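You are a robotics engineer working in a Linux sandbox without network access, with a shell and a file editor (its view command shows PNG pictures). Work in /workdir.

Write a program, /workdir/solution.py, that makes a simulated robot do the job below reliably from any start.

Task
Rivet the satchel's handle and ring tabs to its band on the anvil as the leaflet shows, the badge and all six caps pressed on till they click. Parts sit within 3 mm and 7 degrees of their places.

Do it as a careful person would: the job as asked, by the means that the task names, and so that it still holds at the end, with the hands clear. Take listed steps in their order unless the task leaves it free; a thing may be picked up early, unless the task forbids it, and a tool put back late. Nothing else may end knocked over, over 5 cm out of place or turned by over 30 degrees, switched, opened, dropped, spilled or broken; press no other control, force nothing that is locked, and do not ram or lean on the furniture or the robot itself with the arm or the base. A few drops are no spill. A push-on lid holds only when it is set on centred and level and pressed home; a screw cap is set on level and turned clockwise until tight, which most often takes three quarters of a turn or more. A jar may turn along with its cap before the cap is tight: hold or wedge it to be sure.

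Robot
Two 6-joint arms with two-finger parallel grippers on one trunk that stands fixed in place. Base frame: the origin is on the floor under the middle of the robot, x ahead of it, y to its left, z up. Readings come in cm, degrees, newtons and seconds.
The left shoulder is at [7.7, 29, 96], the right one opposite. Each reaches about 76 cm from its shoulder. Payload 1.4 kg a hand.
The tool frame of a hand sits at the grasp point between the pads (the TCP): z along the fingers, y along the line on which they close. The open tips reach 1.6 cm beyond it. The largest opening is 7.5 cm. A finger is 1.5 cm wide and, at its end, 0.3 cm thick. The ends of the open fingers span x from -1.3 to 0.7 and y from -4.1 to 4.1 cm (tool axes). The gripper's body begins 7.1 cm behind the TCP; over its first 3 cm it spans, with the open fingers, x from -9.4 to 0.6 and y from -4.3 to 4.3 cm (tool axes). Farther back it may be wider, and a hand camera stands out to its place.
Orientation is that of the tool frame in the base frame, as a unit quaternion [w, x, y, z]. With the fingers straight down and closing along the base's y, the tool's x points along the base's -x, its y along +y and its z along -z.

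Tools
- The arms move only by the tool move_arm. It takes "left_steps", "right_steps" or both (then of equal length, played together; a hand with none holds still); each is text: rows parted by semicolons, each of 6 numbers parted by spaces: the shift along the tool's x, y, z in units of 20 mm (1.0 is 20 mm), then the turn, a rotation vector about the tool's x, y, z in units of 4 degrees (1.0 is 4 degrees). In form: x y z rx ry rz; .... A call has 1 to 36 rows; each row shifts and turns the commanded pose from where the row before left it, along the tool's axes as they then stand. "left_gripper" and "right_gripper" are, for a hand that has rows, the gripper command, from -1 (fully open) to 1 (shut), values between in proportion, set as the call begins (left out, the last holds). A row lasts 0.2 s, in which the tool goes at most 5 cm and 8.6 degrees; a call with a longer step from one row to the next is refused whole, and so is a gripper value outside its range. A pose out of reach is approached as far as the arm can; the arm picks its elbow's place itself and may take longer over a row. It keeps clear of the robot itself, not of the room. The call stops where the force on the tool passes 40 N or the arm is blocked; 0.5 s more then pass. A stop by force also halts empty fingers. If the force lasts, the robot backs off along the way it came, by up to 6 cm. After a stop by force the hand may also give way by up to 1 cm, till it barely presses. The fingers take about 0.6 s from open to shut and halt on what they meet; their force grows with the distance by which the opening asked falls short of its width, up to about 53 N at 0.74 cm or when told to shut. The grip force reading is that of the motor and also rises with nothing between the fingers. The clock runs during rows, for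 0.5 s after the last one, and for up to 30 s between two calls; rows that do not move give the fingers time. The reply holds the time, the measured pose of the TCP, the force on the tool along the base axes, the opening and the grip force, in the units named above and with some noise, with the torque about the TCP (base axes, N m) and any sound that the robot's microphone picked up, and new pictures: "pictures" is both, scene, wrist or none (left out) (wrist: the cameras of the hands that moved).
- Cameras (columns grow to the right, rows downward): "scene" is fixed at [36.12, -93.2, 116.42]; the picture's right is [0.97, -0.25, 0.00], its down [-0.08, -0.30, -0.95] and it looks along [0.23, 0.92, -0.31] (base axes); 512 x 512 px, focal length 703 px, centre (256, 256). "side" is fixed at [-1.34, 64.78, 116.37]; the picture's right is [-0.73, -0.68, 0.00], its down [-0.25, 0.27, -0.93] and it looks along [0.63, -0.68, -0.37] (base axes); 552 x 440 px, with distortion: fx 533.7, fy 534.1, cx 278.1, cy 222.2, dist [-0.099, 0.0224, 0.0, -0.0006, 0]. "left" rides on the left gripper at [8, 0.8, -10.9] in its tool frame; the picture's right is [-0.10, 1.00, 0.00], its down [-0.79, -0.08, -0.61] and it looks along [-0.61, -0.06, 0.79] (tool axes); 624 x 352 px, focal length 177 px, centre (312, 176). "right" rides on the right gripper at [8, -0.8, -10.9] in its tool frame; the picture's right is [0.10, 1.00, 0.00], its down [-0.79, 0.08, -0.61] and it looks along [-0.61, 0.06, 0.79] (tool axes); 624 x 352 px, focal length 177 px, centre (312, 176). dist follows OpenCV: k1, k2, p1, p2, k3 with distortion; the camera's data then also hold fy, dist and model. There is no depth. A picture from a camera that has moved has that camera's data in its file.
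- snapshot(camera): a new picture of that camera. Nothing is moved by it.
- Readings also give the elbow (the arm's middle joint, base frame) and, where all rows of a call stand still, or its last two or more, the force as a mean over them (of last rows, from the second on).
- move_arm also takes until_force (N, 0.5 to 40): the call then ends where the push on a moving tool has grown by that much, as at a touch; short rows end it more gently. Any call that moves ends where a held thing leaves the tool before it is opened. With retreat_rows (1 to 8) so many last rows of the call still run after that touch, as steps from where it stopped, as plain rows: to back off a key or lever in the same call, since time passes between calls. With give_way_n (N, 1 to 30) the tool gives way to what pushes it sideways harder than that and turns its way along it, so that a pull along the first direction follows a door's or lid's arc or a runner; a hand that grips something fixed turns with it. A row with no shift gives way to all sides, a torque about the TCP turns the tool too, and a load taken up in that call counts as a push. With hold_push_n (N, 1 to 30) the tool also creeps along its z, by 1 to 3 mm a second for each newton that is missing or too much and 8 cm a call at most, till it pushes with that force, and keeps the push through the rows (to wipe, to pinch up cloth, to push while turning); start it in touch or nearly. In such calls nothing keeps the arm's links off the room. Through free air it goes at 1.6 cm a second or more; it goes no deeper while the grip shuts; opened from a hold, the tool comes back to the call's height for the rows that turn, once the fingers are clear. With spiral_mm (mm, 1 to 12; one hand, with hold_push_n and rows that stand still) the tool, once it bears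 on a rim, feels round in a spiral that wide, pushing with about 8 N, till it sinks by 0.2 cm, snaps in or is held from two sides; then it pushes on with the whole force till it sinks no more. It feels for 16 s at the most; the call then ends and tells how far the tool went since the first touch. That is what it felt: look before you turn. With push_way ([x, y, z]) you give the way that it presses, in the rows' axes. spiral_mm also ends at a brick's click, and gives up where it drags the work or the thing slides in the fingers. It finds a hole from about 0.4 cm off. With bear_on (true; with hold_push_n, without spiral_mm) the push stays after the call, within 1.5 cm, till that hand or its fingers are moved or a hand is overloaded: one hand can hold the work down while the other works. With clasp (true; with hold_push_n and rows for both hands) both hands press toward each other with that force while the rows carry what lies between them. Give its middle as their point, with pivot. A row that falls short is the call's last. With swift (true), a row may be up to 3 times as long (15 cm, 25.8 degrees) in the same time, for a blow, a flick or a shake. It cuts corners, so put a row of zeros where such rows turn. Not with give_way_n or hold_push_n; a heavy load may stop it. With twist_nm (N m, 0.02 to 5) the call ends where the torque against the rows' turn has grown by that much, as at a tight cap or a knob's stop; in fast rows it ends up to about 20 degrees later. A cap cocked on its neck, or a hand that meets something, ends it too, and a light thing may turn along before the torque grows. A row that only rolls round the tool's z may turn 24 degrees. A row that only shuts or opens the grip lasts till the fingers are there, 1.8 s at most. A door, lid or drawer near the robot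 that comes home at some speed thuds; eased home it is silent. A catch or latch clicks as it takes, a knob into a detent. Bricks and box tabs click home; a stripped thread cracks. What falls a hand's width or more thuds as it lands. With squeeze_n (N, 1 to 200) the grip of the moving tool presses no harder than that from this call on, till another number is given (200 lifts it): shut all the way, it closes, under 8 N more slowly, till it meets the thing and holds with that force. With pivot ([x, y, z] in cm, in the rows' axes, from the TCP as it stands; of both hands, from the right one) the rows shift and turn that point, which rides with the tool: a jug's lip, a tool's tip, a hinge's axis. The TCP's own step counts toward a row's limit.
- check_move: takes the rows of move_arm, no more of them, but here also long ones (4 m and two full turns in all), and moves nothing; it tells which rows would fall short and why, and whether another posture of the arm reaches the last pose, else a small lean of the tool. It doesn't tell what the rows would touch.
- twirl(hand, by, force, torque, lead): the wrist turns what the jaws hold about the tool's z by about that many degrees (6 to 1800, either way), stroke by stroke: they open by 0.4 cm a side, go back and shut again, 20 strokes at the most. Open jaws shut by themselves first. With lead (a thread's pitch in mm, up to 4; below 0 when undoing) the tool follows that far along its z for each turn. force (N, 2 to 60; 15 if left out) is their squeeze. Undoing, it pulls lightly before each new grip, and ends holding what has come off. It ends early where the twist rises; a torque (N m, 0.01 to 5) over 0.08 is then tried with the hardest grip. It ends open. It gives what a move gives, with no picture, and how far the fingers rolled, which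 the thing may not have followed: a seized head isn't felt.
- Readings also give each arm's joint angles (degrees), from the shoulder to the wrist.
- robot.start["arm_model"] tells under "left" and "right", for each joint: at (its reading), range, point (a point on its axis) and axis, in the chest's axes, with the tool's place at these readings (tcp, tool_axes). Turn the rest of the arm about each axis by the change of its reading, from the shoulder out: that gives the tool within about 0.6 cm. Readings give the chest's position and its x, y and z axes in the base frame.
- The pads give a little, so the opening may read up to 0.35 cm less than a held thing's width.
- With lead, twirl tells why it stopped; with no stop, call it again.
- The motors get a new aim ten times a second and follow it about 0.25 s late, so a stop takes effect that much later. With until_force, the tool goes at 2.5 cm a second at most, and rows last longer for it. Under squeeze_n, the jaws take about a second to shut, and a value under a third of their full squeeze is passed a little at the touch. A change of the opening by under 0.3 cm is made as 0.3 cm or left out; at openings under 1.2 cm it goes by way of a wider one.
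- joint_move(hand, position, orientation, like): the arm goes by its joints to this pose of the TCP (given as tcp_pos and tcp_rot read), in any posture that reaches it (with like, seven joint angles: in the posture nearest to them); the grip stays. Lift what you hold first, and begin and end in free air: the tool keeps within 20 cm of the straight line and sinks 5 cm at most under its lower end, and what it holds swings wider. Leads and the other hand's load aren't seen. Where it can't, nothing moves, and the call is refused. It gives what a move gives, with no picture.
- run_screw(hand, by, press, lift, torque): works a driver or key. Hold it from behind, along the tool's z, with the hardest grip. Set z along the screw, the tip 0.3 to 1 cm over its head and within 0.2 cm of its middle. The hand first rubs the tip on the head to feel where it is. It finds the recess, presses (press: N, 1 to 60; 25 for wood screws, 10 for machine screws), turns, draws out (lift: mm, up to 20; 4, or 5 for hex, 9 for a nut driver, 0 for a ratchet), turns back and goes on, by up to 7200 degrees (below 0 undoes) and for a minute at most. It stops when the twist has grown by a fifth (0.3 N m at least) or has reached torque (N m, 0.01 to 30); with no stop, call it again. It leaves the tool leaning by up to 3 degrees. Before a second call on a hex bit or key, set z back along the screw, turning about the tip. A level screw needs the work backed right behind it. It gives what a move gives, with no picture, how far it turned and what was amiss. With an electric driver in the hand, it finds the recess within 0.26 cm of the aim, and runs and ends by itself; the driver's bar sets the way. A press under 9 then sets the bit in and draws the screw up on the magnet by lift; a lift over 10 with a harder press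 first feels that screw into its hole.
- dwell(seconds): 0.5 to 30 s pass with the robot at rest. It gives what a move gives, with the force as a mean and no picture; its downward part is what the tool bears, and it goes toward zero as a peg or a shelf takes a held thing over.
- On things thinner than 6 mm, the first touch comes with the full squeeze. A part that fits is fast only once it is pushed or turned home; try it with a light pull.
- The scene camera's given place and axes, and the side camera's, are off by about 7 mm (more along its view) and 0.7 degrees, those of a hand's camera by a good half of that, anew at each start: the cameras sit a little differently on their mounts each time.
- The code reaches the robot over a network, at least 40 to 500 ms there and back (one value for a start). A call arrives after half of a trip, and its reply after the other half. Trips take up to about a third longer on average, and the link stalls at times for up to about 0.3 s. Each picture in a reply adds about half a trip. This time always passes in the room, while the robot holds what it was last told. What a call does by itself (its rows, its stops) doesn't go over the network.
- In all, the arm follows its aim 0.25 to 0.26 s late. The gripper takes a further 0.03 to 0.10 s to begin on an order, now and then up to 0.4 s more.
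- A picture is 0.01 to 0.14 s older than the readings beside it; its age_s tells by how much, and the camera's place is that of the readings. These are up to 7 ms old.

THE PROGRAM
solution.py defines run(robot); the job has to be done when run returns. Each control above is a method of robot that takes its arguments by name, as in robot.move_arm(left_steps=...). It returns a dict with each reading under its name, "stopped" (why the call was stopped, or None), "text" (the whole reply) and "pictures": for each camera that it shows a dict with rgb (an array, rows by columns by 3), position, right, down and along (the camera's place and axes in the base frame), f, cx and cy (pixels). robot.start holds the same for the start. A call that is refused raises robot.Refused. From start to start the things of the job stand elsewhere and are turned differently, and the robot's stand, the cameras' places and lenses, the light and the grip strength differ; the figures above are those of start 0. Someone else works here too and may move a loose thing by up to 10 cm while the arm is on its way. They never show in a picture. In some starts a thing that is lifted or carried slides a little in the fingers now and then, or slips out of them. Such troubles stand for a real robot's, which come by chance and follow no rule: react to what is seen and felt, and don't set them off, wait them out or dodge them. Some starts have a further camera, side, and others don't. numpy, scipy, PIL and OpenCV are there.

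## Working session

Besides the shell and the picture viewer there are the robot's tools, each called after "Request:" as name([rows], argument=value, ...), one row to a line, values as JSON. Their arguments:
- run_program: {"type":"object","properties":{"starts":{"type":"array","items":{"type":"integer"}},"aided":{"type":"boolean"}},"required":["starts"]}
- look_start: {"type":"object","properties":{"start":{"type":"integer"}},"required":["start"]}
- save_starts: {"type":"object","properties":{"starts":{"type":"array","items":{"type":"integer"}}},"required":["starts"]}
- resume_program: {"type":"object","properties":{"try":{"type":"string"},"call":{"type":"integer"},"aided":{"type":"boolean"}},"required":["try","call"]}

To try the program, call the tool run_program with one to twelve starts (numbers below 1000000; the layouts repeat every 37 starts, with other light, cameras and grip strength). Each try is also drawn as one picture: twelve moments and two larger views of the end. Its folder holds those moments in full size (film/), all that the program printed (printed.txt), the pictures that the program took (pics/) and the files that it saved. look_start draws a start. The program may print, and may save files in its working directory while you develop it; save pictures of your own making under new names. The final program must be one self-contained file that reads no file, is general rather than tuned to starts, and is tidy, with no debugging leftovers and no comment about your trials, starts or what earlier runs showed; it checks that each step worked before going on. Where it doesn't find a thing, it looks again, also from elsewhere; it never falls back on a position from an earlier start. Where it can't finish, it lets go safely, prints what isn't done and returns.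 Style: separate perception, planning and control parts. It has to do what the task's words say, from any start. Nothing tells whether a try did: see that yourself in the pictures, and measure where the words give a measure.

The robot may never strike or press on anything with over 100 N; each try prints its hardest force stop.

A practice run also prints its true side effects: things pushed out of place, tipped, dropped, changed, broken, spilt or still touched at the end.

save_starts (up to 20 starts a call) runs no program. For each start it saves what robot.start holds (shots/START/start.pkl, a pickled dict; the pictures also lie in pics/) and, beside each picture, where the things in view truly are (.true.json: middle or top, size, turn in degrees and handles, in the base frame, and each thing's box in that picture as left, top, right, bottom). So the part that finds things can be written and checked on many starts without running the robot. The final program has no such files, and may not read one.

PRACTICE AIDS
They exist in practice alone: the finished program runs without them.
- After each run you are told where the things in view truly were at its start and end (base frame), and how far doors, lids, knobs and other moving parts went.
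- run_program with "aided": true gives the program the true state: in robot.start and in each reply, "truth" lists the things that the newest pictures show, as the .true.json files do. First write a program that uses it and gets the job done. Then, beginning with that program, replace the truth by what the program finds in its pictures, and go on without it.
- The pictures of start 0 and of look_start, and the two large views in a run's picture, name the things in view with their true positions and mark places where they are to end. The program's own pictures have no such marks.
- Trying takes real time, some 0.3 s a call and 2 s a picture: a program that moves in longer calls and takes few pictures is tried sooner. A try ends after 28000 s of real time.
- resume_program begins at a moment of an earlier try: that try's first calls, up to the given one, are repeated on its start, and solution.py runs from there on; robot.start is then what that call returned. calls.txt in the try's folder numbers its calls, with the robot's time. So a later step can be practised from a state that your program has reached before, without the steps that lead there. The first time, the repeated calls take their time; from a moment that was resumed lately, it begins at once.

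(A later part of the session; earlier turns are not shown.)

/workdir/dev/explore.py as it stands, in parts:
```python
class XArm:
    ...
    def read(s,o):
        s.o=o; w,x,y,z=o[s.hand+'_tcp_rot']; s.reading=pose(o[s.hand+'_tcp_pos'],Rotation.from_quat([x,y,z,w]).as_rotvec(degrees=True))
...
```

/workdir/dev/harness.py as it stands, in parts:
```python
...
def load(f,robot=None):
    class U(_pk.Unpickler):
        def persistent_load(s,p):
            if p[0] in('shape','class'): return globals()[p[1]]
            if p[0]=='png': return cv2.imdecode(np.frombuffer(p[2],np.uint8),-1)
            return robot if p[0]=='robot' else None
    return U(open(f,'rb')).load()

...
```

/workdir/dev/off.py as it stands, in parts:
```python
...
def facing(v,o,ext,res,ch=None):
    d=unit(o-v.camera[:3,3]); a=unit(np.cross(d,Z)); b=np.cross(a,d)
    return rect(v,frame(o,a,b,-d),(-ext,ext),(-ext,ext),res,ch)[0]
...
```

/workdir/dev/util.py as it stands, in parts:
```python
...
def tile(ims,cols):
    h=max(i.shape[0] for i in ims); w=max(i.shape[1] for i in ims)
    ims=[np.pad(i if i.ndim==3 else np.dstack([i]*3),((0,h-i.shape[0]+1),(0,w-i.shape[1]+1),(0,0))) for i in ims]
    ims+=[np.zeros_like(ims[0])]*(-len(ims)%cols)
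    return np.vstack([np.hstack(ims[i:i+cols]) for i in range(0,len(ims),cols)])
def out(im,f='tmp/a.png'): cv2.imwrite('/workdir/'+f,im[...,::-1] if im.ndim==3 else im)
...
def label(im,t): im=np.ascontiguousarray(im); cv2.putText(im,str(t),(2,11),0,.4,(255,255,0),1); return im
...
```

View /workdir/tmp/a.png

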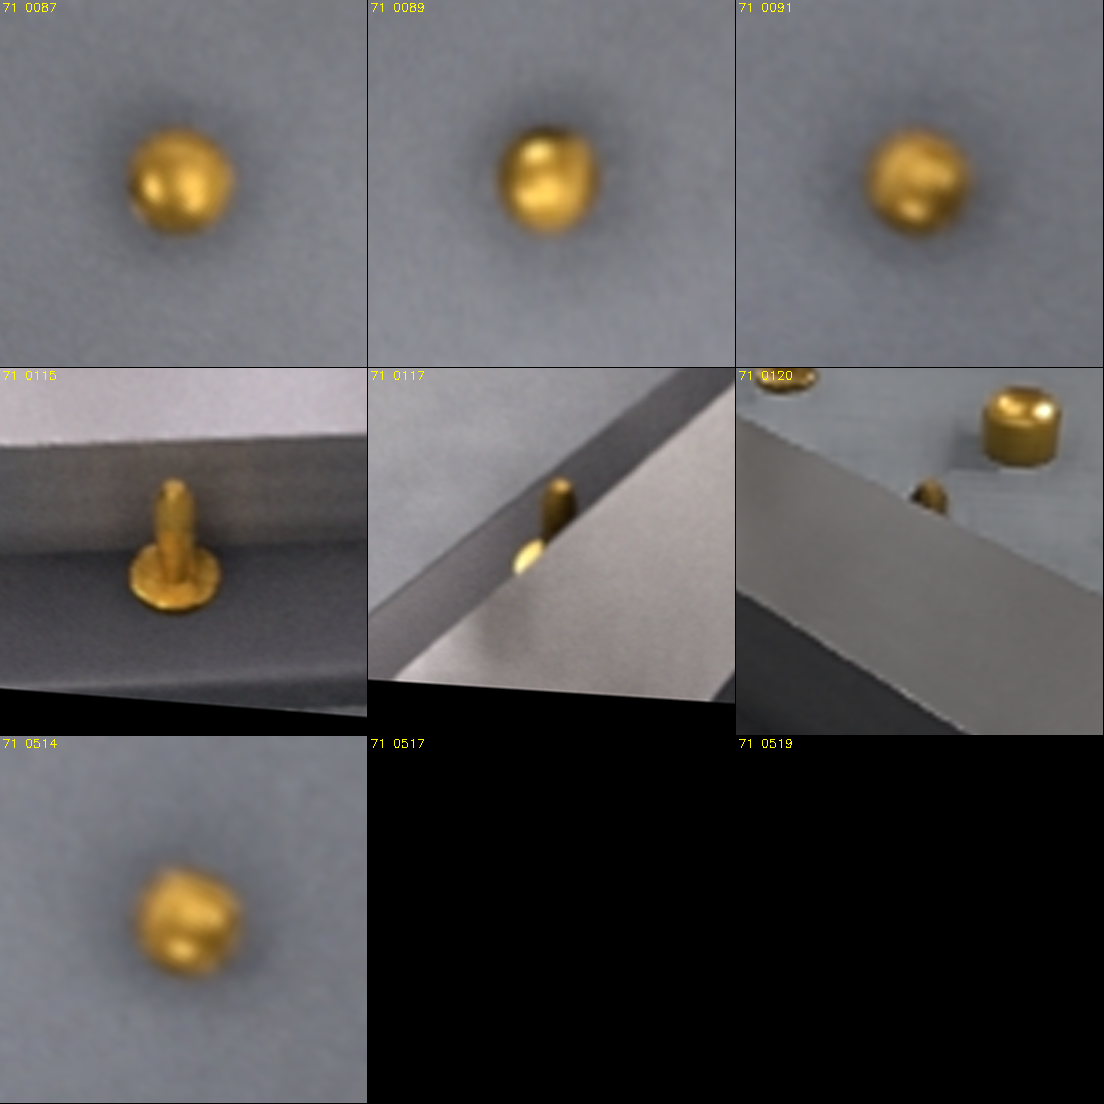

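```bash
cd /workdir && sed -n 25,135p runs/052_start70/dev.txt | cut -c1-170 | grep -v tried
```

```text
PLAN post at 12.1 cm from  post [27.4 -8.3 74. ]->[41.5 11.2 76.4] left cost 0.0 tilt 5->5 az -45->45 at [ 0.2 -0.2  0.8]
  gold 0.81 None
 seen [-0.03 -0.02 -0.02 -0.   -0.    0.  ] [0.94] None
  belies 18 0.94
 at grasp err [ 0.02  0.07 -0.08  0.07  0.    0.14] [-0.08  0.49  0.36]
 shut w 0.31 of 0.36 []
  in hand [-0.02  0.12 -0.   -0.02 -0.17  0.  ] w 0.31 None
  belies 9 0.89
  in hand [0.78, 0.78] [0. 0. 0. 0. 0. 0.] w 0.31 None
  in hand [0.78, 0.78] [0. 0. 0. 0. 0. 0.] w 0.31 None
   dab [-0.06  0.11 -0.26] seen [-0.07  0.11 -0.26  0.19  0.12  0.39] h 76.34 [-0.6  0.5  3. ]
   levelled [-0.11 -0.1   0.21] None
   dab [ 0.07 -0.16 -0.01] seen [ 0.08 -0.16 -0.01 -0.15 -0.25  0.05] h 76.60 [0.2 0.2 5.1]
   dab [ 0.01 -0.06 -0.01] seen [ 0.02 -0.06 -0.01 -0.08 -0.1  -0.1 ] h 76.60 [-0.2  0.3  4.4]
   dab [-0.06 -0.05 -0.22] seen [-0.05 -0.05 -0.22 -0.08 -0.1  -0.1 ] h 76.39 [ 0.1 -0.2  3.6]
  DABS post left [-0.05 -0.03 -0.22] 3
PLAN post at 9.6 cm from t post [ 47.9 -22.7  74. ]->[41.5  8.7 76.4] right cost 0.4 tilt 25->25 az -60->30 at [ 0.2 -0.3  1. ]
  gold 0.87 None
 seen [ 0.01 -0.11  0.    0.   -0.    0.  ] [1.0] None
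  belies 21 1.00
 at grasp err [ 0.09 -0.    0.06 -0.14 -0.23 -0.2 ] [-0.26 -0.08  0.37]
 shut w 0.31 of 0.36 []
  in hand [-0.    0.09  0.01  0.08  0.35  0.  ] w 0.31 None
  belies 14 0.93
  in hand [1.0, 1.0] [0. 0. 0. 0. 0. 0.] w 0.31 None
  in hand [1.0, 0.93] [0. 0. 0. 0. 0. 0.] w 0.31 None
   dab [-0.02  0.06  0.07] seen [-0.02  0.08  0.07  0.28  0.01  0.06] h 76.81 [-0.7 -0.3  4.5]
   levelled [ 0.05  0.03 -0.05] None
   dab [ 0.04 -0.01  0.01] seen [ 0.05 -0.    0.01  0.26 -0.23 -0.11] h 76.76 [-0.6  0.   4.4]
   dab [0.1  0.04 0.03] seen [ 0.1   0.06  0.03  0.34 -0.21  0.  ] h 76.78 [0.3 0.9 4.6]
   dab [0.05 0.04 0.02] seen [ 0.06  0.06  0.02  0.45 -0.17  0.07] h 76.77 [-0.2 -0.2  3.6]
   dab [-0.   -0.01  0.04] seen [ 0.    0.01  0.04  0.43 -0.2   0.16] h 76.79 [0.3 0.2 4.9]
   dab [-0.03  0.07  0.01] seen [-0.02  0.08  0.01  0.31 -0.1   0.11] h 76.76 [-0.4  0.3  4.6]
   dab [-0.04  0.04 -0.02] seen [-0.03  0.06 -0.02  0.35 -0.23  0.16] h 76.73 [-1.2 -1.1  3.4]
   dab [-0.17  0.11 -0.02] seen [-0.18  0.14 -0.02  0.46  0.05  0.51] h 76.72 [-1.6 -1.4  3.6]
   dab [-0.14  0.11 -0.02] seen [-0.14  0.13 -0.02  0.41  0.05  0.12] h 76.72 [-0.6 -0.9  3.2]
  in hand [1.0, 1.0] [0. 0. 0. 0. 0. 0.] w 0.31 None
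   dab [-0.14 -0.32 -0.11] seen [-0.17 -0.35 -0.12 -0.55  0.51  0.17] h 76.73 [-0.8 -1.2  3.1]
   levelled [-0.09 -0.06  0.08] None
   dab [ 0.   -0.01  0.  ] seen [-0.   -0.02  0.   -0.33  0.23  0.05] h 76.85 [0.2 0.6 4.7]
   dab [0.07 0.14 0.  ] seen [ 0.06  0.14  0.   -0.07  0.16  0.2 ] h 76.85 [-0.5 -0.3  4.3]
   dab [ 0.04 -0.03  0.01] seen [ 0.02 -0.03  0.01 -0.09  0.29 -0.05] h 76.86 [-0.2  0.1  4.4]
   dab [-0.09  0.02 -0.03] seen [-0.11  0.02 -0.03 -0.12  0.41  0.1 ] h 76.82 [-0.9 -0.8  3.4]
   dab [ 0.13 -0.18 -0.01] seen [ 0.12 -0.19 -0.01 -0.2   0.26 -0.14] h 76.84 [0.2 0.6 4.6]
   dab [ 0.03 -0.13 -0.21] seen [ 0.01 -0.13 -0.21 -0.18  0.5  -0.  ] h 76.64 [-0.9 -1.2  3. ]
  DABS post right [-0.03  0.01 -0.21] 14
PLAN post at 7.5 cm from t post [ 52.3 -25.2  74. ]->[41.5  6.6 76.4] right cost 0.3 tilt 20->20 az -45->45 at [ 0.2 -0.2  1. ]
  gold 0.86 None
 seen [ 0.02  0.02 -0.03  0.   -0.    0.  ] [1.0] None
  belies 21 1.00
 at grasp err [-0.13  0.01 -0.07  0.22  0.23  0.15] [-1.28 -0.08  0.34]
 shut w 0.31 of 0.36 []
  in hand [-0.01 -0.04 -0.    0.01 -0.08 -0.  ] w 0.31 None
  belies 11 0.91
  in hand [1.0, 1.0] [0. 0. 0. 0. 0. 0.] w 0.31 None
  in hand [1.0, 1.0] [0. 0. 0. 0. 0. 0.] w 0.31 None
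   dab [-0.05  0.03  0.04] seen [-0.04  0.03  0.04  0.02 -0.05  0.08] h 76.81 [0.4 0.5 4.4]
   levelled [ 0.02  0.02 -0.03] None
   dab [-0.03  0.08 -0.02] seen [-0.03  0.08 -0.02 -0.01  0.08  0.05] h 76.76 [-0.5 -0.7  3.1]
   dab [-0.1   0.1  -0.03] seen [-0.11  0.11 -0.03  0.25  0.05  0.17] h 76.75 [-0.2 -0.6  3.9]
   dab [-0.12  0.09 -0.02] seen [-0.13  0.1  -0.02  0.19  0.15  0.34] h 76.75 [-1.7 -2.   3.6]
   dab [-0.05  0.02 -0.03] seen [-0.05  0.03 -0.03  0.15  0.01  0.21] h 76.75 [-0.8 -0.6  3.9]
   dab [-0.07  0.07 -0.03] seen [-0.08  0.08 -0.03  0.2   0.18  0.19] h 76.75 [-0.2 -0.3  4. ]
   dab [-0.01  0.06 -0.02] seen [-0.01  0.07 -0.02  0.21 -0.09  0.1 ] h 76.76 [0.1 0.3 3.6]
   dab [ 0.01  0.02 -0.04] seen [ 0.    0.02 -0.04  0.12  0.14  0.07] h 76.73 [-1.  -0.8  3.5]
   dab [-0.04 -0.05 -0.03] seen [-0.05 -0.04 -0.03  0.24  0.19 -0.04] h 76.74 [-0.9 -0.6  4.2]
  in hand [0.91, 0.91] [0. 0. 0. 0. 0. 0.] w 0.31 None
   dab [-0.06 -0.22 -0.06] seen [-0.06 -0.24 -0.06 -0.36 -0.08 -0.18] h 76.76 [0.9 0.4 4.2]
   levelled [-0.03 -0.04  0.05] None
   dab [-0.05  0.02 -0.01] seen [-0.05  0.   -0.01 -0.37  0.18  0.04] h 76.81 [-0.6 -1.1  3.1]
   dab [ 0.07  0.05 -0.01] seen [ 0.08  0.05 -0.01 -0.05 -0.18 -0.21] h 76.81 [0.2 0.1 3.1]
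   dab [ 0.06  0.05 -0.03] seen [ 0.07  0.04 -0.03 -0.17 -0.23 -0.18] h 76.79 [-0.3 -0.4  3.6]
   dab [ 0.08 -0.05 -0.01] seen [ 0.09 -0.06 -0.01 -0.21 -0.13 -0.09] h 76.82 [0.2 0.1 4.8]
   dab [-0.01 -0.02 -0.03] seen [-0.01 -0.03 -0.03 -0.24 -0.14 -0.07] h 76.79 [0.4 0.9 4.6]
   dab [-0.08  0.   -0.22] seen [-0.09 -0.01 -0.22 -0.23  0.11 -0.03] h 76.60 [-0.3 -0.6  3.1]
  DABS post right [-0.03  0.11 -0.22] 14
 RESULT post at 12.1 cm from  q 0.56 [-0.    0.16  0.07 -0.48  0.89  0.  ] None call 217
 RESULT post at 9.6 cm from t q 0.66 [-0.    0.14 -0.    1.03 -0.75  0.  ] None call 217
 RESULT post at 7.5 cm from t q 0.73 [-0.09  0.21  0.06  1.66 -3.69 -0.  ] None call 217
STEP DONE the post at 12.1 cm from the anvil's middle call 217 real 620
PLAN post at -12.1 cm from post [ 56.4 -19.7  74. ]->[ 41.6 -13.   76.4] right cost 0.3 tilt 20->20 az 0->90 at [0.3 0.  1. ]
  gold 0.93 None
 seen [ 0.03 -0.05  0.02 -0.   -0.   -0.  ] [0.95] None
```

```bash
cd /workdir && grep -n -E "STOCK|ANVIL|TROUBLE|PLAN|RELAY|LOST|Stopped|DABS|RESULT|SNAP|STEP|POSTS|HEARD|KICK" runs/052_start73/dev.txt | cut -c1-220 | head -130
```

```text
22:ANVIL [41.89  9.34 74.  ] 90.4 call 142 cpu 79 mem ['181792', '172504']
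23:STOCK band(36.3,29.7,76.0) strip(34.7,36.2,76.0) handle(56.8,4.4,74.0) badge(35.3,-1.3,75.4) ring tab(28.3,19.5,74.0) ring tab(25.9,-6.3,74.0) cap(52.1,-7.3,74.0) cap(24.7,-19.8,74.1) cap(34.5,-6.4,74.0) post(42.2,-13
24:ANVIL [41.89  9.34 74.  ] 90.4 call 142 cpu 79 mem ['181792', '172504']
25:STOCK band(36.3,29.7,76.0) strip(34.7,36.2,76.0) handle(56.8,4.4,74.0) badge(35.3,-1.3,75.4) ring tab(28.3,19.5,74.0) ring tab(25.9,-6.3,74.0) cap(52.1,-7.3,74.0) cap(24.7,-19.8,74.1) cap(34.5,-6.4,74.0) post(42.2,-13
26:PLAN post at 12.1 cm from  post [34.9 13.8 74. ]->[41.8 21.4 76.4] left cost 0.0 tilt 5->5 az -0->90 at [0.3 0.  0.8]
39:  DABS post left [ 0.06  0.01 -0.2 ] 1
40:PLAN post at 9.6 cm from t post [25.4  3.7 74. ]->[41.8 18.9 76.4] left cost 0.0 tilt 0->0 az -60->30 at [ 0.1 -0.2  0.8]
53:  DABS post left [ 0.09  0.02 -0.22] 1
54:PLAN post at 7.5 cm from t post [ 42.2 -13.8  75.2]->[41.8 16.8 76.4] left cost 0.8 tilt 30->30 az -45->45 at [ 0.2 -0.2  1.1]
69:  DABS post left [ 0.01  0.07 -0.23] 2
70: RESULT post at 12.1 cm from  q 0.92 [-0.01  0.13 -0.07 -0.56 -1.42 -0.  ] None call 214
71: RESULT post at 9.6 cm from t q 0.93 [ 0.    0.09 -0.04  0.23 -3.04 -0.  ] None call 214
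72: RESULT post at 7.5 cm from t q 0.93 [-0.02  0.03 -0.04  0.92 -3.36 -0.  ] None call 214
73:STEP DONE the post at 12.1 cm from the anvil's middle call 214 real 571
74:PLAN post at -12.1 cm from post [ 48.5 -21.   74. ]->[42.  -2.8 76.4] right cost 0.0 tilt 5->5 az 15->105 at [0.3 0.1 0.8]
91:  DABS post right [-0.02 -0.03 -0.23] 3
92:PLAN post at -9.6 cm from  post [ 53.3 -16.1  74. ]->[42.  -0.3 76.4] right cost 0.1 tilt 15->15 az 15->105 at [0.3 0.1 0.9]
107:  DABS post right [-0.07  0.07 -0.21] 2
108:PLAN post at -7.5 cm from  post [40.3 -3.4 74.8]->[41.9  1.8 76.4] left cost 17.7 tilt 45->45 az 0->45 at [0.4 0.  1.5]
125:  DABS post left [-0.02 -0.12 -0.19] 3
126: RESULT post at -12.1 cm from q 0.89 [-0.07 -0.03 -0.02 -0.59 -1.35  0.  ] None call 298
127: RESULT post at -9.6 cm from  q 0.93 [-0.   -0.04 -0.05 -0.2  -3.71  0.  ] None call 298
128: RESULT post at -7.5 cm from  q 0.98 [-0.01  0.   -0.06 -1.56 -0.98 -0.  ] None call 298
129:STEP DONE the post at -12.1 cm from the anvil's middle call 298 real 738
130:PLAN strip at 0.0 cm from  strip [34.7 36.2 76. ]->[41.9  9.3 76.6] left cost 1.5 tilt 0->0 az 13->-90 at [ 0.3  0.  -0.4]
162:  DABS strip left [-0.19  0.11 -0.68] 6
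163: RESULT strip at 0.0 cm from  q 0.87 [-0.05  0.06  0.02 -0.08  1.97  0.05] None call 331
164:  gleam 0.41  gleam 0.45  gleam 0.45  gleam 0.48  gleam 0.46  gleam 0.46  gleam 0.47  gleam 0.45  gleam 0.48  gleam 0.49  gleam 0.44  gleam 0.48  gleam 0.50  gleam 0.45  gleam 0.44 POSTS [True, True, True, True, True
165:  gleam 0.41  gleam 0.45  gleam 0.45  gleam 0.48  gleam 0.46  gleam 0.46  gleam 0.47  gleam 0.45  gleam 0.48  gleam 0.49  gleam 0.44  gleam 0.48  gleam 0.50  gleam 0.45  gleam 0.44STEP DONE the strip at 0.0 cm from t
166:PLAN band at 0.0 cm from t band [36.3 29.7 76. ]->[41.9  9.3 76.8] left cost 0.0 tilt 5->5 az 13->-90 at [ 0.3  0.  -0.4]
178:  DABS band left [-0.01 -0.08 -0.56] 1
179: RESULT band at 0.0 cm from t q 0.84 [-0.12 -0.03 -0.04 -0.09 -0.41 -0.2 ] None call 357
180:STEP DONE the band at 0.0 cm from the anvil's middle call 357 real 904
181:PLAN badge at 0.0 cm from  badge [35.3 -1.3 75.4]->[41.9  9.3 77.2] left cost 0.0 tilt 5->5 az -71->-90 at [-0.2  0.   0.3]
198:  DABS badge left [-0.03 -0.03 -0.15] 2
199: RESULT badge at 0.0 cm from  q 0.98 [ 0.1   0.04  0.01  0.09 -0.7   0.34] None call 383
205:    HEARD heard: snap call 395
207:  SNAP badge True 33
209:STEP DONE the badge at 0.0 cm from the anvil's middle call 397 real 1039
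210:PLAN ring tab at 12.1 cm f ring tab [28.3 19.5 74. ]->[41.8 21.4 77.1] left cost 0.2 tilt 5->5 az -62->0 at [ 1.6 -0.1  1.7]
222:  DABS ring tab left [-0.03  0.1  -0.74] 1
223: RESULT ring tab at 12.1 cm f q 0.87 [-0.07  0.02  0.    0.11  0.13  0.18] None call 423
224:STEP DONE the ring tab at 12.1 cm from the anvil's middle call 423 real 1086
225:PLAN ring tab at -12.1 cm  ring tab [25.9 -6.3 74. ]->[42.  -2.8 77.1] left cost 1.9 tilt 30->30 az -157->0 at [1.6 0.1 1.8]
241:  DABS ring tab left [-0.24  0.03 -0.73] 2
242: RESULT ring tab at -12.1 cm  q 0.77 [ 0.    0.01  0.03 -0.13  0.78 -1.42] None call 450
243:STEP DONE the ring tab at -12.1 cm from the anvil's middle call 450 real 1157
244:PLAN handle at 0.0 cm from handle [56.8  4.4 74. ]->[41.9  9.3 77.1] left cost 1.1 tilt 29->29 az -85->-90 at [-0.4 -0.2  3.7]
268:  DABS handle left [-0.06  0.15 -0.87] 4
269: RESULT handle at 0.0 cm from q 0.72 [-0.09 -0.06 -0.    0.01 -0.38  0.18] None call 482
270:STEP DONE the handle at 0.0 cm from the anvil's middle call 482 real 1297
271:PLAN cap at 12.1 cm from t cap [34.5 -6.4 74. ]->[41.8 21.4 77.6] left cost 0.7 tilt 10->10 az -135->-75 at [-0.2 -0.2  0.3]
282:  DABS cap left [-0.    0.05 -0.61] 1
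283:    HEARD heard: snap call 504
285:  SNAPHELD cap True 20 tilt 10 r 37 w 1.12 [ 0.   -0.06 -0.14 -0.23 -0.09  0.13]
287:STEP DONE the cap at 12.1 cm from the anvil's middle call 508 real 1376
288:PLAN cap at -12.1 cm from  cap [52.1 -7.3 74. ]->[42.  -2.8 77.6] right cost 1.1 tilt 15->15 az 30->90 at [0.3 0.2 0.3]
299:  DABS cap right [ 0.04  0.08 -0.47] 1
300:    HEARD heard: snap call 526
302:  SNAPHELD cap True 20 tilt 16 r 45 w 1.09 [-0.   -0.01 -0.12 -0.09  0.07  0.06]
304:STEP DONE the cap at -12.1 cm from the anvil's middle call 530 real 1499
305:PLAN cap at -9.6 cm from t cap [49.1  6.6 74. ]->[42.  -0.3 77.6] left cost 0.4 tilt 20->20 az -90->-105 at [-0.  -0.3  0.4]
330:  DABS cap left [-0.    0.02 -0.36] 8
331:    HEARD heard: snap call 553
333:  SNAPHELD cap True 20 tilt 21 r 47 w 1.09 [-0.02  0.08 -0.1  -0.05 -0.37 -0.14]
335:STEP DONE the cap at -9.6 cm from the anvil's middle call 557 real 1720
336:PLAN cap at -7.5 cm from t cap [51.  -0.3 74. ]->[41.9  1.8 77.6] left cost 0.6 tilt 25->25 az -15->-105 at [ 0.3 -0.1  0.4]
369:  DABS cap left [-0.08  0.18 -0.43] 11
370:    HEARD heard: snap call 587
372:  SNAPHELD cap True 20 tilt 25 r 45 w 1.12 [ 0.    0.02 -0.09  0.11  0.05 -0.03]
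374:STEP DONE the cap at -7.5 cm from the anvil's middle call 591 real 1923
375:PLAN cap at 7.5 cm from th cap [ 24.7 -19.8  74.1]->[41.8 16.8 77.6] left cost 1.8 tilt 20->20 az 45->90 at [0.  0.  0.3]
386:  DABS cap left [-0.1   0.1  -0.55] 1
390:    HEARD heard: snap call 618
392:  SNAPHELD cap True 33 tilt 20 r 38 w 1.09 [-0.02 -0.07 -0.14 -0.5   0.03 -0.01]
394:STEP DONE the cap at 7.5 cm from the anvil's middle call 622 real 2027
395:PLAN cap at 9.6 cm from th cap [ 61.1 -12.3  74. ]->[41.8 18.9 77.6] right cost 2.7 tilt 40->40 az 0->45 at [0.3 0.  0.6]
459:TROUBLE the cap does not go into its place call 675
463:PLAN cap at 9.6 cm from th cap [ 60.9 -12.6  74. ]->[41.8 18.9 77.6] right cost 2.5 tilt 45->45 az 0->75 at [0.4 0.  0.6]
512:  DABS cap right [-0.05 -0.1  -0.59] 18
517:  SNAPHELD cap False 33 tilt 44 r 60 w 1.08 [ 0.26  0.48  0.57  1.95 -1.03  0.45]
518:TROUBLE the cap does not snap on call 740
520:LOST cap 0.0 [ 60.95 -12.13  76.81] [] None
521:TROUBLE a cap is not where it should be call 746
524:ANVIL [41.89  9.34 74.  ] 90.4 call 760 cpu 204 mem ['181792', '168424']
525:STOCK cap(63.5,-11.4,74.1)
526:PLAN cap at 9.6 cm from th cap [ 63.5 -11.4  74.1]->[41.8 18.9 77.6] right cost 10.9 tilt 45->45 az -15->15 at [ 0.4 -0.1  0.6]
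537:  DABS cap right [ 0.06  0.1  -0.6 ] 1
541:  SNAPHELD cap False 29 tilt 45 r 60 w 0.81 [ 0.35  0.05 -0.09  0.78 -1.53 -0.33]
542:TROUBLE the cap does not snap on call 778
546:RELAY cap [26.   0.1 74.7]->[26.  -0.8 74.4] left cost 1.3 tilt 27->51 az 39->-120 at [0.2 0.  0.4] tilt 90 -> 12
557:PLAN cap at 9.6 cm from th cap [25.8 -0.5 74. ]->[41.8 18.9 77.6] left cost 0.7 tilt 10->10 az -60->-90 at [ 0.2 -0.3  0.3]
568:  DABS cap left [-0.16  0.09 -0.64] 1
575:  SNAPHELD cap False 39 tilt 10 r 37 w 1.09 [ 0.01 -0.07 -0.03 -0.17  0.18 -0.11]
576:TROUBLE the cap does not snap on call 852
580:PLAN cap at 9.6 cm from th cap [25.9 -0.4 74. ]->[41.8 18.9 77.6] left cost 0.9 tilt 5->5 az -60->90 at [ 0.2 -0.3  0.2]
591:  DABS cap left [-0.17  0.17 -0.64] 1
598:  SNAPHELD cap False 39 tilt 5 r 37 w 1.09 [ 0.   -0.04 -0.07  0.09  0.23  0.13]
599:TROUBLE the cap does not snap on call 894
603:PLAN cap at 9.6 cm from th cap [25.8 -0.4 74. ]->[41.8 18.9 77.6] left cost 0.7 tilt 5->5 az -60->-120 at [ 0.2 -0.3  0.2]
614:  DABS cap left [-0.18  0.1  -0.69] 1
621:  SNAPHELD cap False 39 tilt 5 r 37 w 1.09 [ 0.07  0.01 -0.03 -0.1  -0.05 -0.1 ]
622:TROUBLE the cap does not snap on call 936
626:PLAN cap at 9.6 cm from th cap [25.7 -0.3 74. ]->[41.8 18.9 77.6] left cost 0.7 tilt 5->5 az -60->30 at [ 0.2 -0.3  0.2]
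637:  DABS cap left [-0.14  0.08 -0.66] 1
644:  SNAPHELD cap False 39 tilt 5 r 37 w 1.09 [-0.01 -0.03 -0.07 -0.06  0.22 -0.01]
645:TROUBLE the cap does not snap on call 976
649:Stopped: the cap at 9.6 cm from the anvil's middle does not stay in its place.
```

```bash
cd /workdir && sed -n 395,600p runs/052_start73/dev.txt | cut -c1-170 | grep -v -E "tried|belies"
```

```text
PLAN cap at 9.6 cm from th cap [ 61.1 -12.3  74. ]->[41.8 18.9 77.6] right cost 2.7 tilt 40->40 az 0->45 at [0.3 0.  0.6]
  gold 0.95 None
 seen [ 0.01 -0.21 -0.1   0.    0.   -0.  ] [1.0] None
 at grasp err [ 0.   -0.01 -0.01 -0.02  0.05  0.02] [-1.68 -0.52  0.35]
 shut w 1.13 of 1.14 []
  in hand [-0.01 -0.   -0.   -0.06 -0.01 -0.  ] w 1.13 None
  in hand [0.93, 0.93] [0. 0. 0. 0. 0. 0.] w 1.13 None
  in hand [0.93, 0.93] [0. 0. 0. 0. 0. 0.] w 1.13 None
   dab [ 0.04  0.08 -0.21] seen [ 0.06  0.1  -0.21  0.3  -0.48  0.18] h 77.97 [-0.6 -1.3  3.3]
   dab [ 0.03  0.07 -0.21] seen [ 0.06  0.08 -0.21  0.43 -0.7   0.09] h 77.97 [ 0.3 -0.2  3.9]
   dab [-0.02  0.05 -0.23] seen [-0.    0.06 -0.23  0.34 -0.46  0.08] h 77.95 [-0.7 -1.2  3. ]
   dab [-0.02  0.08 -0.2 ] seen [-0.01  0.09 -0.2   0.22 -0.35 -0.02] h 77.98 [-0.7 -1.3  2.8]
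   dab [-0.06  0.09 -0.19] seen [-0.05  0.1  -0.19  0.32 -0.31  0.02] h 77.99 [-0.6 -0.   2.6]
   dab [-0.1  0.1 -0.2] seen [-0.08  0.11 -0.2   0.47 -0.41  0.13] h 77.98 [ 0.1 -0.5  2.8]
   dab [-0.1   0.09 -0.2 ] seen [-0.09  0.11 -0.2   0.47 -0.41  0.12] h 77.98 [ 0.1 -0.1  3.1]
   dab [-0.08  0.07 -0.21] seen [-0.06  0.08 -0.21  0.41 -0.55  0.1 ] h 77.97 [-0.3 -0.3  3.2]
  in hand [0.71, 0.94] [0. 0. 0. 0. 0. 0.] w 1.13 None
   dab [-0.63 -0.66 -0.42] seen [-0.68 -0.7  -0.44 -1.24  1.37  0.33] h 77.80 [-0.7 -0.8  2.7]
  in hand [0.86, 1.0] [0. 0. 0. 0. 0. 0.] w 1.13 None
   dab [-0.47 -0.22 -0.36] seen [-0.49 -0.25 -0.37 -0.89  0.68  0.21] h 77.85 [-0.6 -0.6  4.1]
   dab [-0.07  0.13 -0.27] seen [-0.07  0.11 -0.27 -0.59  0.03  0.1 ] h 77.95 [-0.6  0.2  3.2]
   dab [0.36 0.27 0.07] seen [ 0.39  0.28  0.08  0.36 -0.77 -0.17] h 78.31 [-0.7 -1.   2.4]
   dab [0.3  0.14 0.05] seen [ 0.33  0.16  0.05  0.39 -0.87 -0.23] h 78.28 [-0.7 -1.3  3.5]
   dab [0.17 0.06 0.02] seen [ 0.19  0.06  0.02  0.23 -0.55 -0.12] h 78.25 [-0.6 -0.4  2.6]
   dab [0.27 0.07 0.03] seen [ 0.3   0.1   0.04  0.8  -1.1  -0.41] h 78.27 [0.6 0.8 3.3]
   dab [ 0.07 -0.1   0.03] seen [ 0.09 -0.1   0.04  0.05 -0.51 -0.1 ] h 78.26 [-0.6 -1.   2.6]
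   dab [ 0.19 -0.06  0.01] seen [ 0.22 -0.05  0.02  0.22 -0.83 -0.3 ] h 78.24 [-0.  -0.7  3. ]
   dab [ 0.08 -0.09  0.  ] seen [ 0.1  -0.09  0.01  0.02 -0.52 -0.05] h 78.23 [-0.8 -1.3  2.8]
  in hand [0.85, 0.93] [0. 0. 0. 0. 0. 0.] w 1.12 None
   dab [-0.37 -0.32 -0.42] seen [-0.39 -0.34 -0.43 -0.7   0.86  0.12] h 77.79 [0.6 0.4 3.8]
   dab [0.13 0.42 0.03] seen [ 0.14  0.44  0.03  0.74 -0.24 -0.08] h 78.26 [0.1 0.5 3.9]
   dab [-0.1   0.1  -0.37] seen [-0.1   0.11 -0.37  0.18  0.09  0.02] h 77.86 [-0.3  0.2  2.8]
   dab [-0.2   0.02 -0.13] seen [-0.2   0.03 -0.13  0.11  0.17  0.24] h 78.09 [-0.4 -0.4  2.9]
   dab [0.19 0.27 0.11] seen [ 0.22  0.3   0.12  0.74 -0.71 -0.17] h 78.34 [-0.8 -1.6  2.6]
   dab [-0.1  -0.07 -0.21] seen [-0.1  -0.07 -0.21 -0.05  0.11  0.07] h 78.01 [0.3 0.4 2.3]
   dab [-0.05 -0.06 -0.23] seen [-0.06 -0.06 -0.24 -0.13  0.12 -0.14] h 77.99 [-1.  -1.3  3. ]
   dab [-0.1  -0.06 -0.26] seen [-0.1  -0.06 -0.26  0.05  0.15  0.11] h 77.96 [1.1 0.8 3.1]
   dab [-0.02 -0.01 -0.23] seen [-0.02 -0.01 -0.23 -0.01  0.13 -0.06] h 78.00 [-0.4 -0.1  3.2]
TROUBLE the cap does not go into its place call 675
  in hand [0.71, 1.0] [0. 0. 0. 0. 0. 0.] w 1.11 None
  in hand [0.86, 1.0] [0. 0. 0. 0. 0. 0.] w 1.11 None
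EXAMINED cap [ 61.  -12.5  73.9] t0 9.00 -> cap [ 60.9 -12.6  74. ] t0 0.91 3 None call 694
PLAN cap at 9.6 cm from th cap [ 60.9 -12.6  74. ]->[41.8 18.9 77.6] right cost 2.5 tilt 45->45 az 0->75 at [0.4 0.  0.6]
  gold 0.94 None
 seen [ 0.08  0.03 -0.03 -0.    0.   -0.  ] [1.0] None
 at grasp err [ 0.01 -0.05  0.07  0.06 -0.02  0.01] [-0.91 -0.5   0.51]
 shut w 1.11 of 1.14 []
  in hand [ 0.02  0.03 -0.   -0.   -0.25  0.  ] w 1.11 None
  in hand [1.0, 0.94] [0. 0. 0. 0. 0. 0.] w 1.11 None
  in hand [0.0, 0.0] [0. 0. 0. 0. 0. 0.] w 1.11 None
   dab [ 0.09  0.31 -0.19] seen [ 0.11  0.34 -0.18  0.8  -0.62  0.12] h 77.98 [-0.9 -1.   2.4]
   dab [-0.07  0.22 -0.19] seen [-0.06  0.26 -0.18  1.04 -0.58  0.25] h 77.98 [-0.6 -0.8  3. ]
   dab [-0.08  0.15 -0.16] seen [-0.06  0.18 -0.16  0.66 -0.35  0.09] h 78.00 [ 0.1 -0.1  2.3]
   dab [-0.1   0.13 -0.16] seen [-0.08  0.17 -0.15  0.99 -0.62  0.2 ] h 78.01 [-0.6 -0.3  2.8]
   dab [-0.02  0.14 -0.16] seen [ 0.    0.18 -0.15  1.05 -0.7   0.17] h 78.01 [0.8 0.4 3. ]
   dab [-0.05 -0.03 -0.18] seen [-0.03 -0.01 -0.17  0.62 -0.65 -0.04] h 77.99 [-0.5 -0.6  2.2]
   dab [ 0.   0.1 -0.2] seen [ 0.03  0.13 -0.18  0.88 -0.77 -0.1 ] h 77.98 [1.  0.6 2.6]
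   dab [-0.04 -0.   -0.18] seen [-0.03  0.01 -0.18  0.49 -0.48  0.05] h 77.98 [-0.5 -0.4  3. ]
  in hand [0.0, 0.0] [0. 0. 0. 0. 0. 0.] w 1.11 None
   dab [-0.11 -0.25 -0.09] seen [-0.12 -0.27 -0.1  -0.61  0.25 -0.14] h 77.93 [-1.1 -0.8  3.3]
   dab [ 0.03  0.04 -0.22] seen [ 0.03  0.03 -0.22 -0.14 -0.03 -0.08] h 77.81 [-0.5 -0.6  2.2]
   dab [-0.01 -0.07 -0.25] seen [-0.01 -0.08 -0.25 -0.31 -0.04  0.01] h 77.78 [-0.8 -0.7  3.2]
   dab [ 0.21 -0.07 -0.24] seen [ 0.22 -0.07 -0.25 -0.16 -0.12 -0.39] h 77.78 [-0.2  0.   3.6]
   dab [ 0.13 -0.18 -0.25] seen [ 0.13 -0.2  -0.26 -0.4  -0.04 -0.33] h 77.77 [ 0.1 -0.5  2.6]
   dab [ 0.09 -0.14 -0.24] seen [ 0.09 -0.16 -0.25 -0.64  0.04 -0.22] h 77.78 [-0.4 -0.6  2.4]
   dab [ 0.04 -0.09 -0.23] seen [ 0.04 -0.1  -0.23 -0.32 -0.04 -0.15] h 77.79 [-0.1  0.4  3. ]
   dab [ 0.11  0.04 -0.25] seen [ 0.12  0.03 -0.26 -0.23 -0.16 -0.11] h 77.77 [ 0.1 -0.1  3.5]
   dab [ 0.06  0.08 -0.24] seen [ 0.06  0.08 -0.24 -0.07 -0.09  0.11] h 77.79 [0.3 0.3 3.1]
  in hand [0.0, 0.0] [0. 0. 0. 0. 0. 0.] w 1.11 None
   dab [-0.4  -0.22 -0.23] seen [-0.42 -0.25 -0.24 -0.71  0.68  0.03] h 77.80 [0.3 0.3 4. ]
   dab [ 0.04  0.04 -0.25] seen [ 0.02  0.03 -0.26 -0.32  0.39 -0.04] h 77.78 [0.5 0.3 2.6]
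   dab [-0.16 -0.11 -0.58] seen [-0.19 -0.14 -0.59 -0.79  0.62  0.02] h 77.45 [-0.7 -1.   0.8]
  DABS cap right [-0.05 -0.1  -0.59] 18
   press 20 [ 0.01  0.01 -0.05] [-1.66 -1.37  1.62] []
   press 25 [-0.03  0.02 -0.04] [-1.19 -1.01  1.42] []
   press 29 [-0.14 -0.18  0.02] [-0.21 -0.44  0.67] []
   press 33 [0.26 0.48 0.57] [-1.2 -1.7  1.6] ['stopped in row 12 (right hand): the arm was blocked (hand on something outside); the commanded pose is now the measured on
  SNAPHELD cap False 33 tilt 44 r 60 w 1.08 [ 0.26  0.48  0.57  1.95 -1.03  0.45]
TROUBLE the cap does not snap on call 740
  in hand [1.0, 1.0] [0. 0. 0. 0. 0. 0.] w 1.08 None
LOST cap 0.0 [ 60.95 -12.13  76.81] [] None
TROUBLE a cap is not where it should be call 746
rivets ['cap [ 63.5 -11.5  74.1] t0 0.96']
EXAMINED cap [ 63.5 -11.5  74.1] t0 0.96 -> cap [ 63.5 -11.4  74.1] t0 0.95 3 None call 760
ANVIL [41.89  9.34 74.  ] 90.4 call 760 cpu 204 mem ['181792', '168424']
STOCK cap(63.5,-11.4,74.1)
PLAN cap at 9.6 cm from th cap [ 63.5 -11.4  74.1]->[41.8 18.9 77.6] right cost 10.9 tilt 45->45 az -15->15 at [ 0.4 -0.1  0.6]
  gold 0.98 None
 seen [-0.05 -0.08  0.06  0.   -0.   -0.  ] [0.92] None
 at grasp err [ 0.01  0.04  0.03 -0.04  0.06  0.2 ] [-0.22 -0.1   0.42]
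 shut w 0.83 of 1.14 []
  in hand [ 0.14  0.11  0.01  0.2  -0.96  0.  ] w 0.83 None
  in hand [0.71, 0.71] [0. 0. 0. 0. 0. 0.] w 0.83 None
  in hand [0.64, 0.79] [0. 0. 0. 0. 0. 0.] w 0.83 None
   dab [ 0.05  0.09 -0.6 ] seen [ 0.06  0.1  -0.6   0.16 -0.42  0.15] h 77.57 [ 0.  -0.2  0.9]
  DABS cap right [ 0.06  0.1  -0.6 ] 1
   press 20 [ 0.13  0.   -0.1 ] [0.4  0.94 2.5 ] []
   press 25 [ 0.2  -0.01 -0.1 ] [0.07 0.24 2.51] []
   press 29 [ 0.35  0.05 -0.09] [-1.1 -2.2  0.4] ['stopped in row 12 (right hand): the arm was blocked; the commanded pose is now the measured one']
  SNAPHELD cap False 29 tilt 45 r 60 w 0.81 [ 0.35  0.05 -0.09  0.78 -1.53 -0.33]
TROUBLE the cap does not snap on call 778
  in hand [0.57, 0.64] [0. 0. 0. 0. 0. 0.] w 0.81 None
  in hand [0.57, 0.64] [0. 0. 0. 0. 0. 0.] w 0.81 None
EXAMINED cap [25.9  1.2 74. ] t0 9.00 -> cap [26.   0.1 74.7] t89 1.04 3 None call 797
RELAY cap [26.   0.1 74.7]->[26.  -0.8 74.4] left cost 1.3 tilt 27->51 az 39->-120 at [0.2 0.  0.4] tilt 90 -> 12
  gold 0.90 None
 seen [ 0.11 -0.02 -0.01  0.   -0.   -0.65] [1.0] None
 at grasp err [ 0.   -0.07  0.13 -0.15  0.13  0.06] [-0.23  1.09  3.6 ]
 shut w 1.12 of 1.12 []
  in hand [-0.05 -0.17 -0.01 -0.01 -0.64 -0.  ] w 1.12 None
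  in hand [0.67, 0.67] [0. 0. 0. 0. 0. 0.] w 1.12 None
  in hand [0.83, 0.92] [0. 0. 0. 0. 0. 0.] w 1.12 None
EXAMINED cap [26.  -0.8 74.4] t12 9.00 -> cap [25.8 -0.5 74. ] t0 0.99 3 None call 831
PLAN cap at 9.6 cm from th cap [25.8 -0.5 74. ]->[41.8 18.9 77.6] left cost 0.7 tilt 10->10 az -60->-90 at [ 0.2 -0.3  0.3]
  gold 0.95 None
 seen [ 0.07 -0.03 -0.02 -0.    0.    0.  ] [1.0] None
 at grasp err [ 0.02 -0.07  0.08 -0.19  0.11  0.1 ] [0.07 0.76 2.87]
 shut w 1.12 of 1.14 []
  in hand [ 0.02 -0.25  0.01  0.01  0.    0.  ] w 1.12 None
  in hand [1.0, 1.0] [0. 0. 0. 0. 0. 0.] w 1.12 None
  in hand [1.0, 1.0] [0. 0. 0. 0. 0. 0.] w 1.12 None
   dab [-0.15  0.09 -0.64] seen [-0.16  0.09 -0.64 -0.08  0.19  0.23] h 77.33 [ 0.9 -0.2  1. ]
  DABS cap left [-0.16  0.09 -0.64] 1
   press 20 [ 0.   -0.04 -0.05] [-0.34  0.1   3.58] []
   press 25 [ 0.02 -0.02 -0.03] [ 0.93 -0.23  2.67] []
   press 29 [ 0.02 -0.04 -0.03] [ 0.92 -0.29  2.79] []
   press 33 [ 0.02 -0.06 -0.04] [ 0.31 -0.26  4.33] []
   press 36 [ 0.03 -0.01 -0.04] [-0.12  0.15  2.84] []
   press 39 [ 0.01 -0.07 -0.03] [ 0.3  -0.07  3.29] []
  SNAPHELD cap False 39 tilt 10 r 37 w 1.09 [ 0.01 -0.07 -0.03 -0.17  0.18 -0.11]
TROUBLE the cap does not snap on call 852
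  in hand [1.0, 1.0] [0. 0. 0. 0. 0. 0.] w 1.09 None
  in hand [1.0, 1.0] [0. 0. 0. 0. 0. 0.] w 1.09 None
EXAMINED cap [25.9 -0.5 74. ] t0 9.00 -> cap [25.9 -0.4 74. ] t0 0.99 3 None call 870
PLAN cap at 9.6 cm from th cap [25.9 -0.4 74. ]->[41.8 18.9 77.6] left cost 0.9 tilt 5->5 az -60->90 at [ 0.2 -0.3  0.2]
  gold 0.95 None
 seen [ 0.06 -0.03 -0.02 -0.   -0.   -0.  ] [1.0] None
 at grasp err [-0.08  0.05  0.09 -0.02  0.13 -0.09] [-0.07  0.88  2.47]
 shut w 1.12 of 1.14 []
  in hand [ 0.   -0.2   0.01 -0.06 -0.24  0.  ] w 1.12 None
  in hand [1.0, 1.0] [0. 0. 0. 0. 0. 0.] w 1.12 None
  in hand [1.0, 1.0] [0. 0. 0. 0. 0. 0.] w 1.12 None
   dab [-0.16  0.15 -0.64] seen [-0.17  0.17 -0.64  0.48  0.41  0.22] h 77.33 [-0.5  0.1  1.1]
  DABS cap left [-0.17  0.17 -0.64] 1
   press 20 [ 0.02 -0.02 -0.08] [0.26 0.48 3.09] []
   press 25 [ 0.01 -0.03 -0.07] [0.29 0.24 2.44] []
   press 29 [ 0.02 -0.02 -0.07] [-0.18  0.45  2.77] []
   press 33 [ 0.01 -0.04 -0.07] [-0.33  0.88  3.39] []
   press 36 [-0.   -0.05 -0.07] [-0.39  0.9   3.11] []
   press 39 [ 0.   -0.04 -0.07] [-0.83  0.96  2.87] []
  SNAPHELD cap False 39 tilt 5 r 37 w 1.09 [ 0.   -0.04 -0.07  0.09  0.23  0.13]
TROUBLE the cap does not snap on call 894
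  in hand [1.0, 1.0] [0. 0. 0. 0. 0. 0.] w 1.09 None
```

```bash
cd /workdir && ls runs/052_start73/v | tr '\n' ' ' | sed 's/.pkl//g' | cut -c1-2000 | tail -c 700; cat runs/052_start73/printed.txt | tail -30
```

```text
411 0413 0419 0421 0423 0426 0428 0431 0433 0436 0438 0439 0445 0447 0450 0453 0455 0458 0460 0463 0465 0466 0467 0468 0475 0477 0480 0482 0485 0487 0496 0498 0501 0511 0513 0518 0520 0523 0533 0535 0538 0540 0543 0559 0561 0564 0566 0569 0581 0594 0596 0607 0609 0612 0625 0627 0630 0632 0635 0647 0652 0665 0678 0681 0690 0692 0694 0697 0699 0702 0704 0707 0719 0732 0743 0746 0750 0752 0754 0756 0758 0760 0763 0765 0768 0770 0773 0781 0784 0792 0794 0797 0800 0802 0812 0815 0818 0826 0828 0831 0834 0836 0839 0841 0844 0855 0858 0865 0867 0870 0873 0875 0880 0883 0886 0898 0901 0909 0911 0914 0917 0919 0923 0925 0928 0939 0942 0949 0951 0954 0957 0959 0963 0965 0968 0979 0982 0991 0993 0996 
```

```bash
cd /workdir && cat > tmp/e2.py <<'E'
# zoomed views at a place: RUN x y z ext calls...
exec(open('/workdir/dev/off.py').read())
run=sys.argv[1]; p=np.array(sys.argv[2:5],float); ext=float(sys.argv[5]); ims=[]
for n in sys.argv[6:]:
    S=load('/workdir/runs/%s/v/%04d.pkl'%(run,int(n))); v=S['v']
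    im=facing(v,p,ext,ext/180).copy(); cv2.drawMarker(im,(180,180),(255,0,0),0,8)
    ims.append(label(im,'%s %s %s'%(run[-2:],n,v.eye.hand)))
out(tile(ims,4))
E
python3 tmp/e2.py 052_start73 41.8 18.9 77.9 4 480 482 609 612 632 635 647 652 665 678 704 707 719 732 743 770 773 781 841 844
```

```text
(no output)
```

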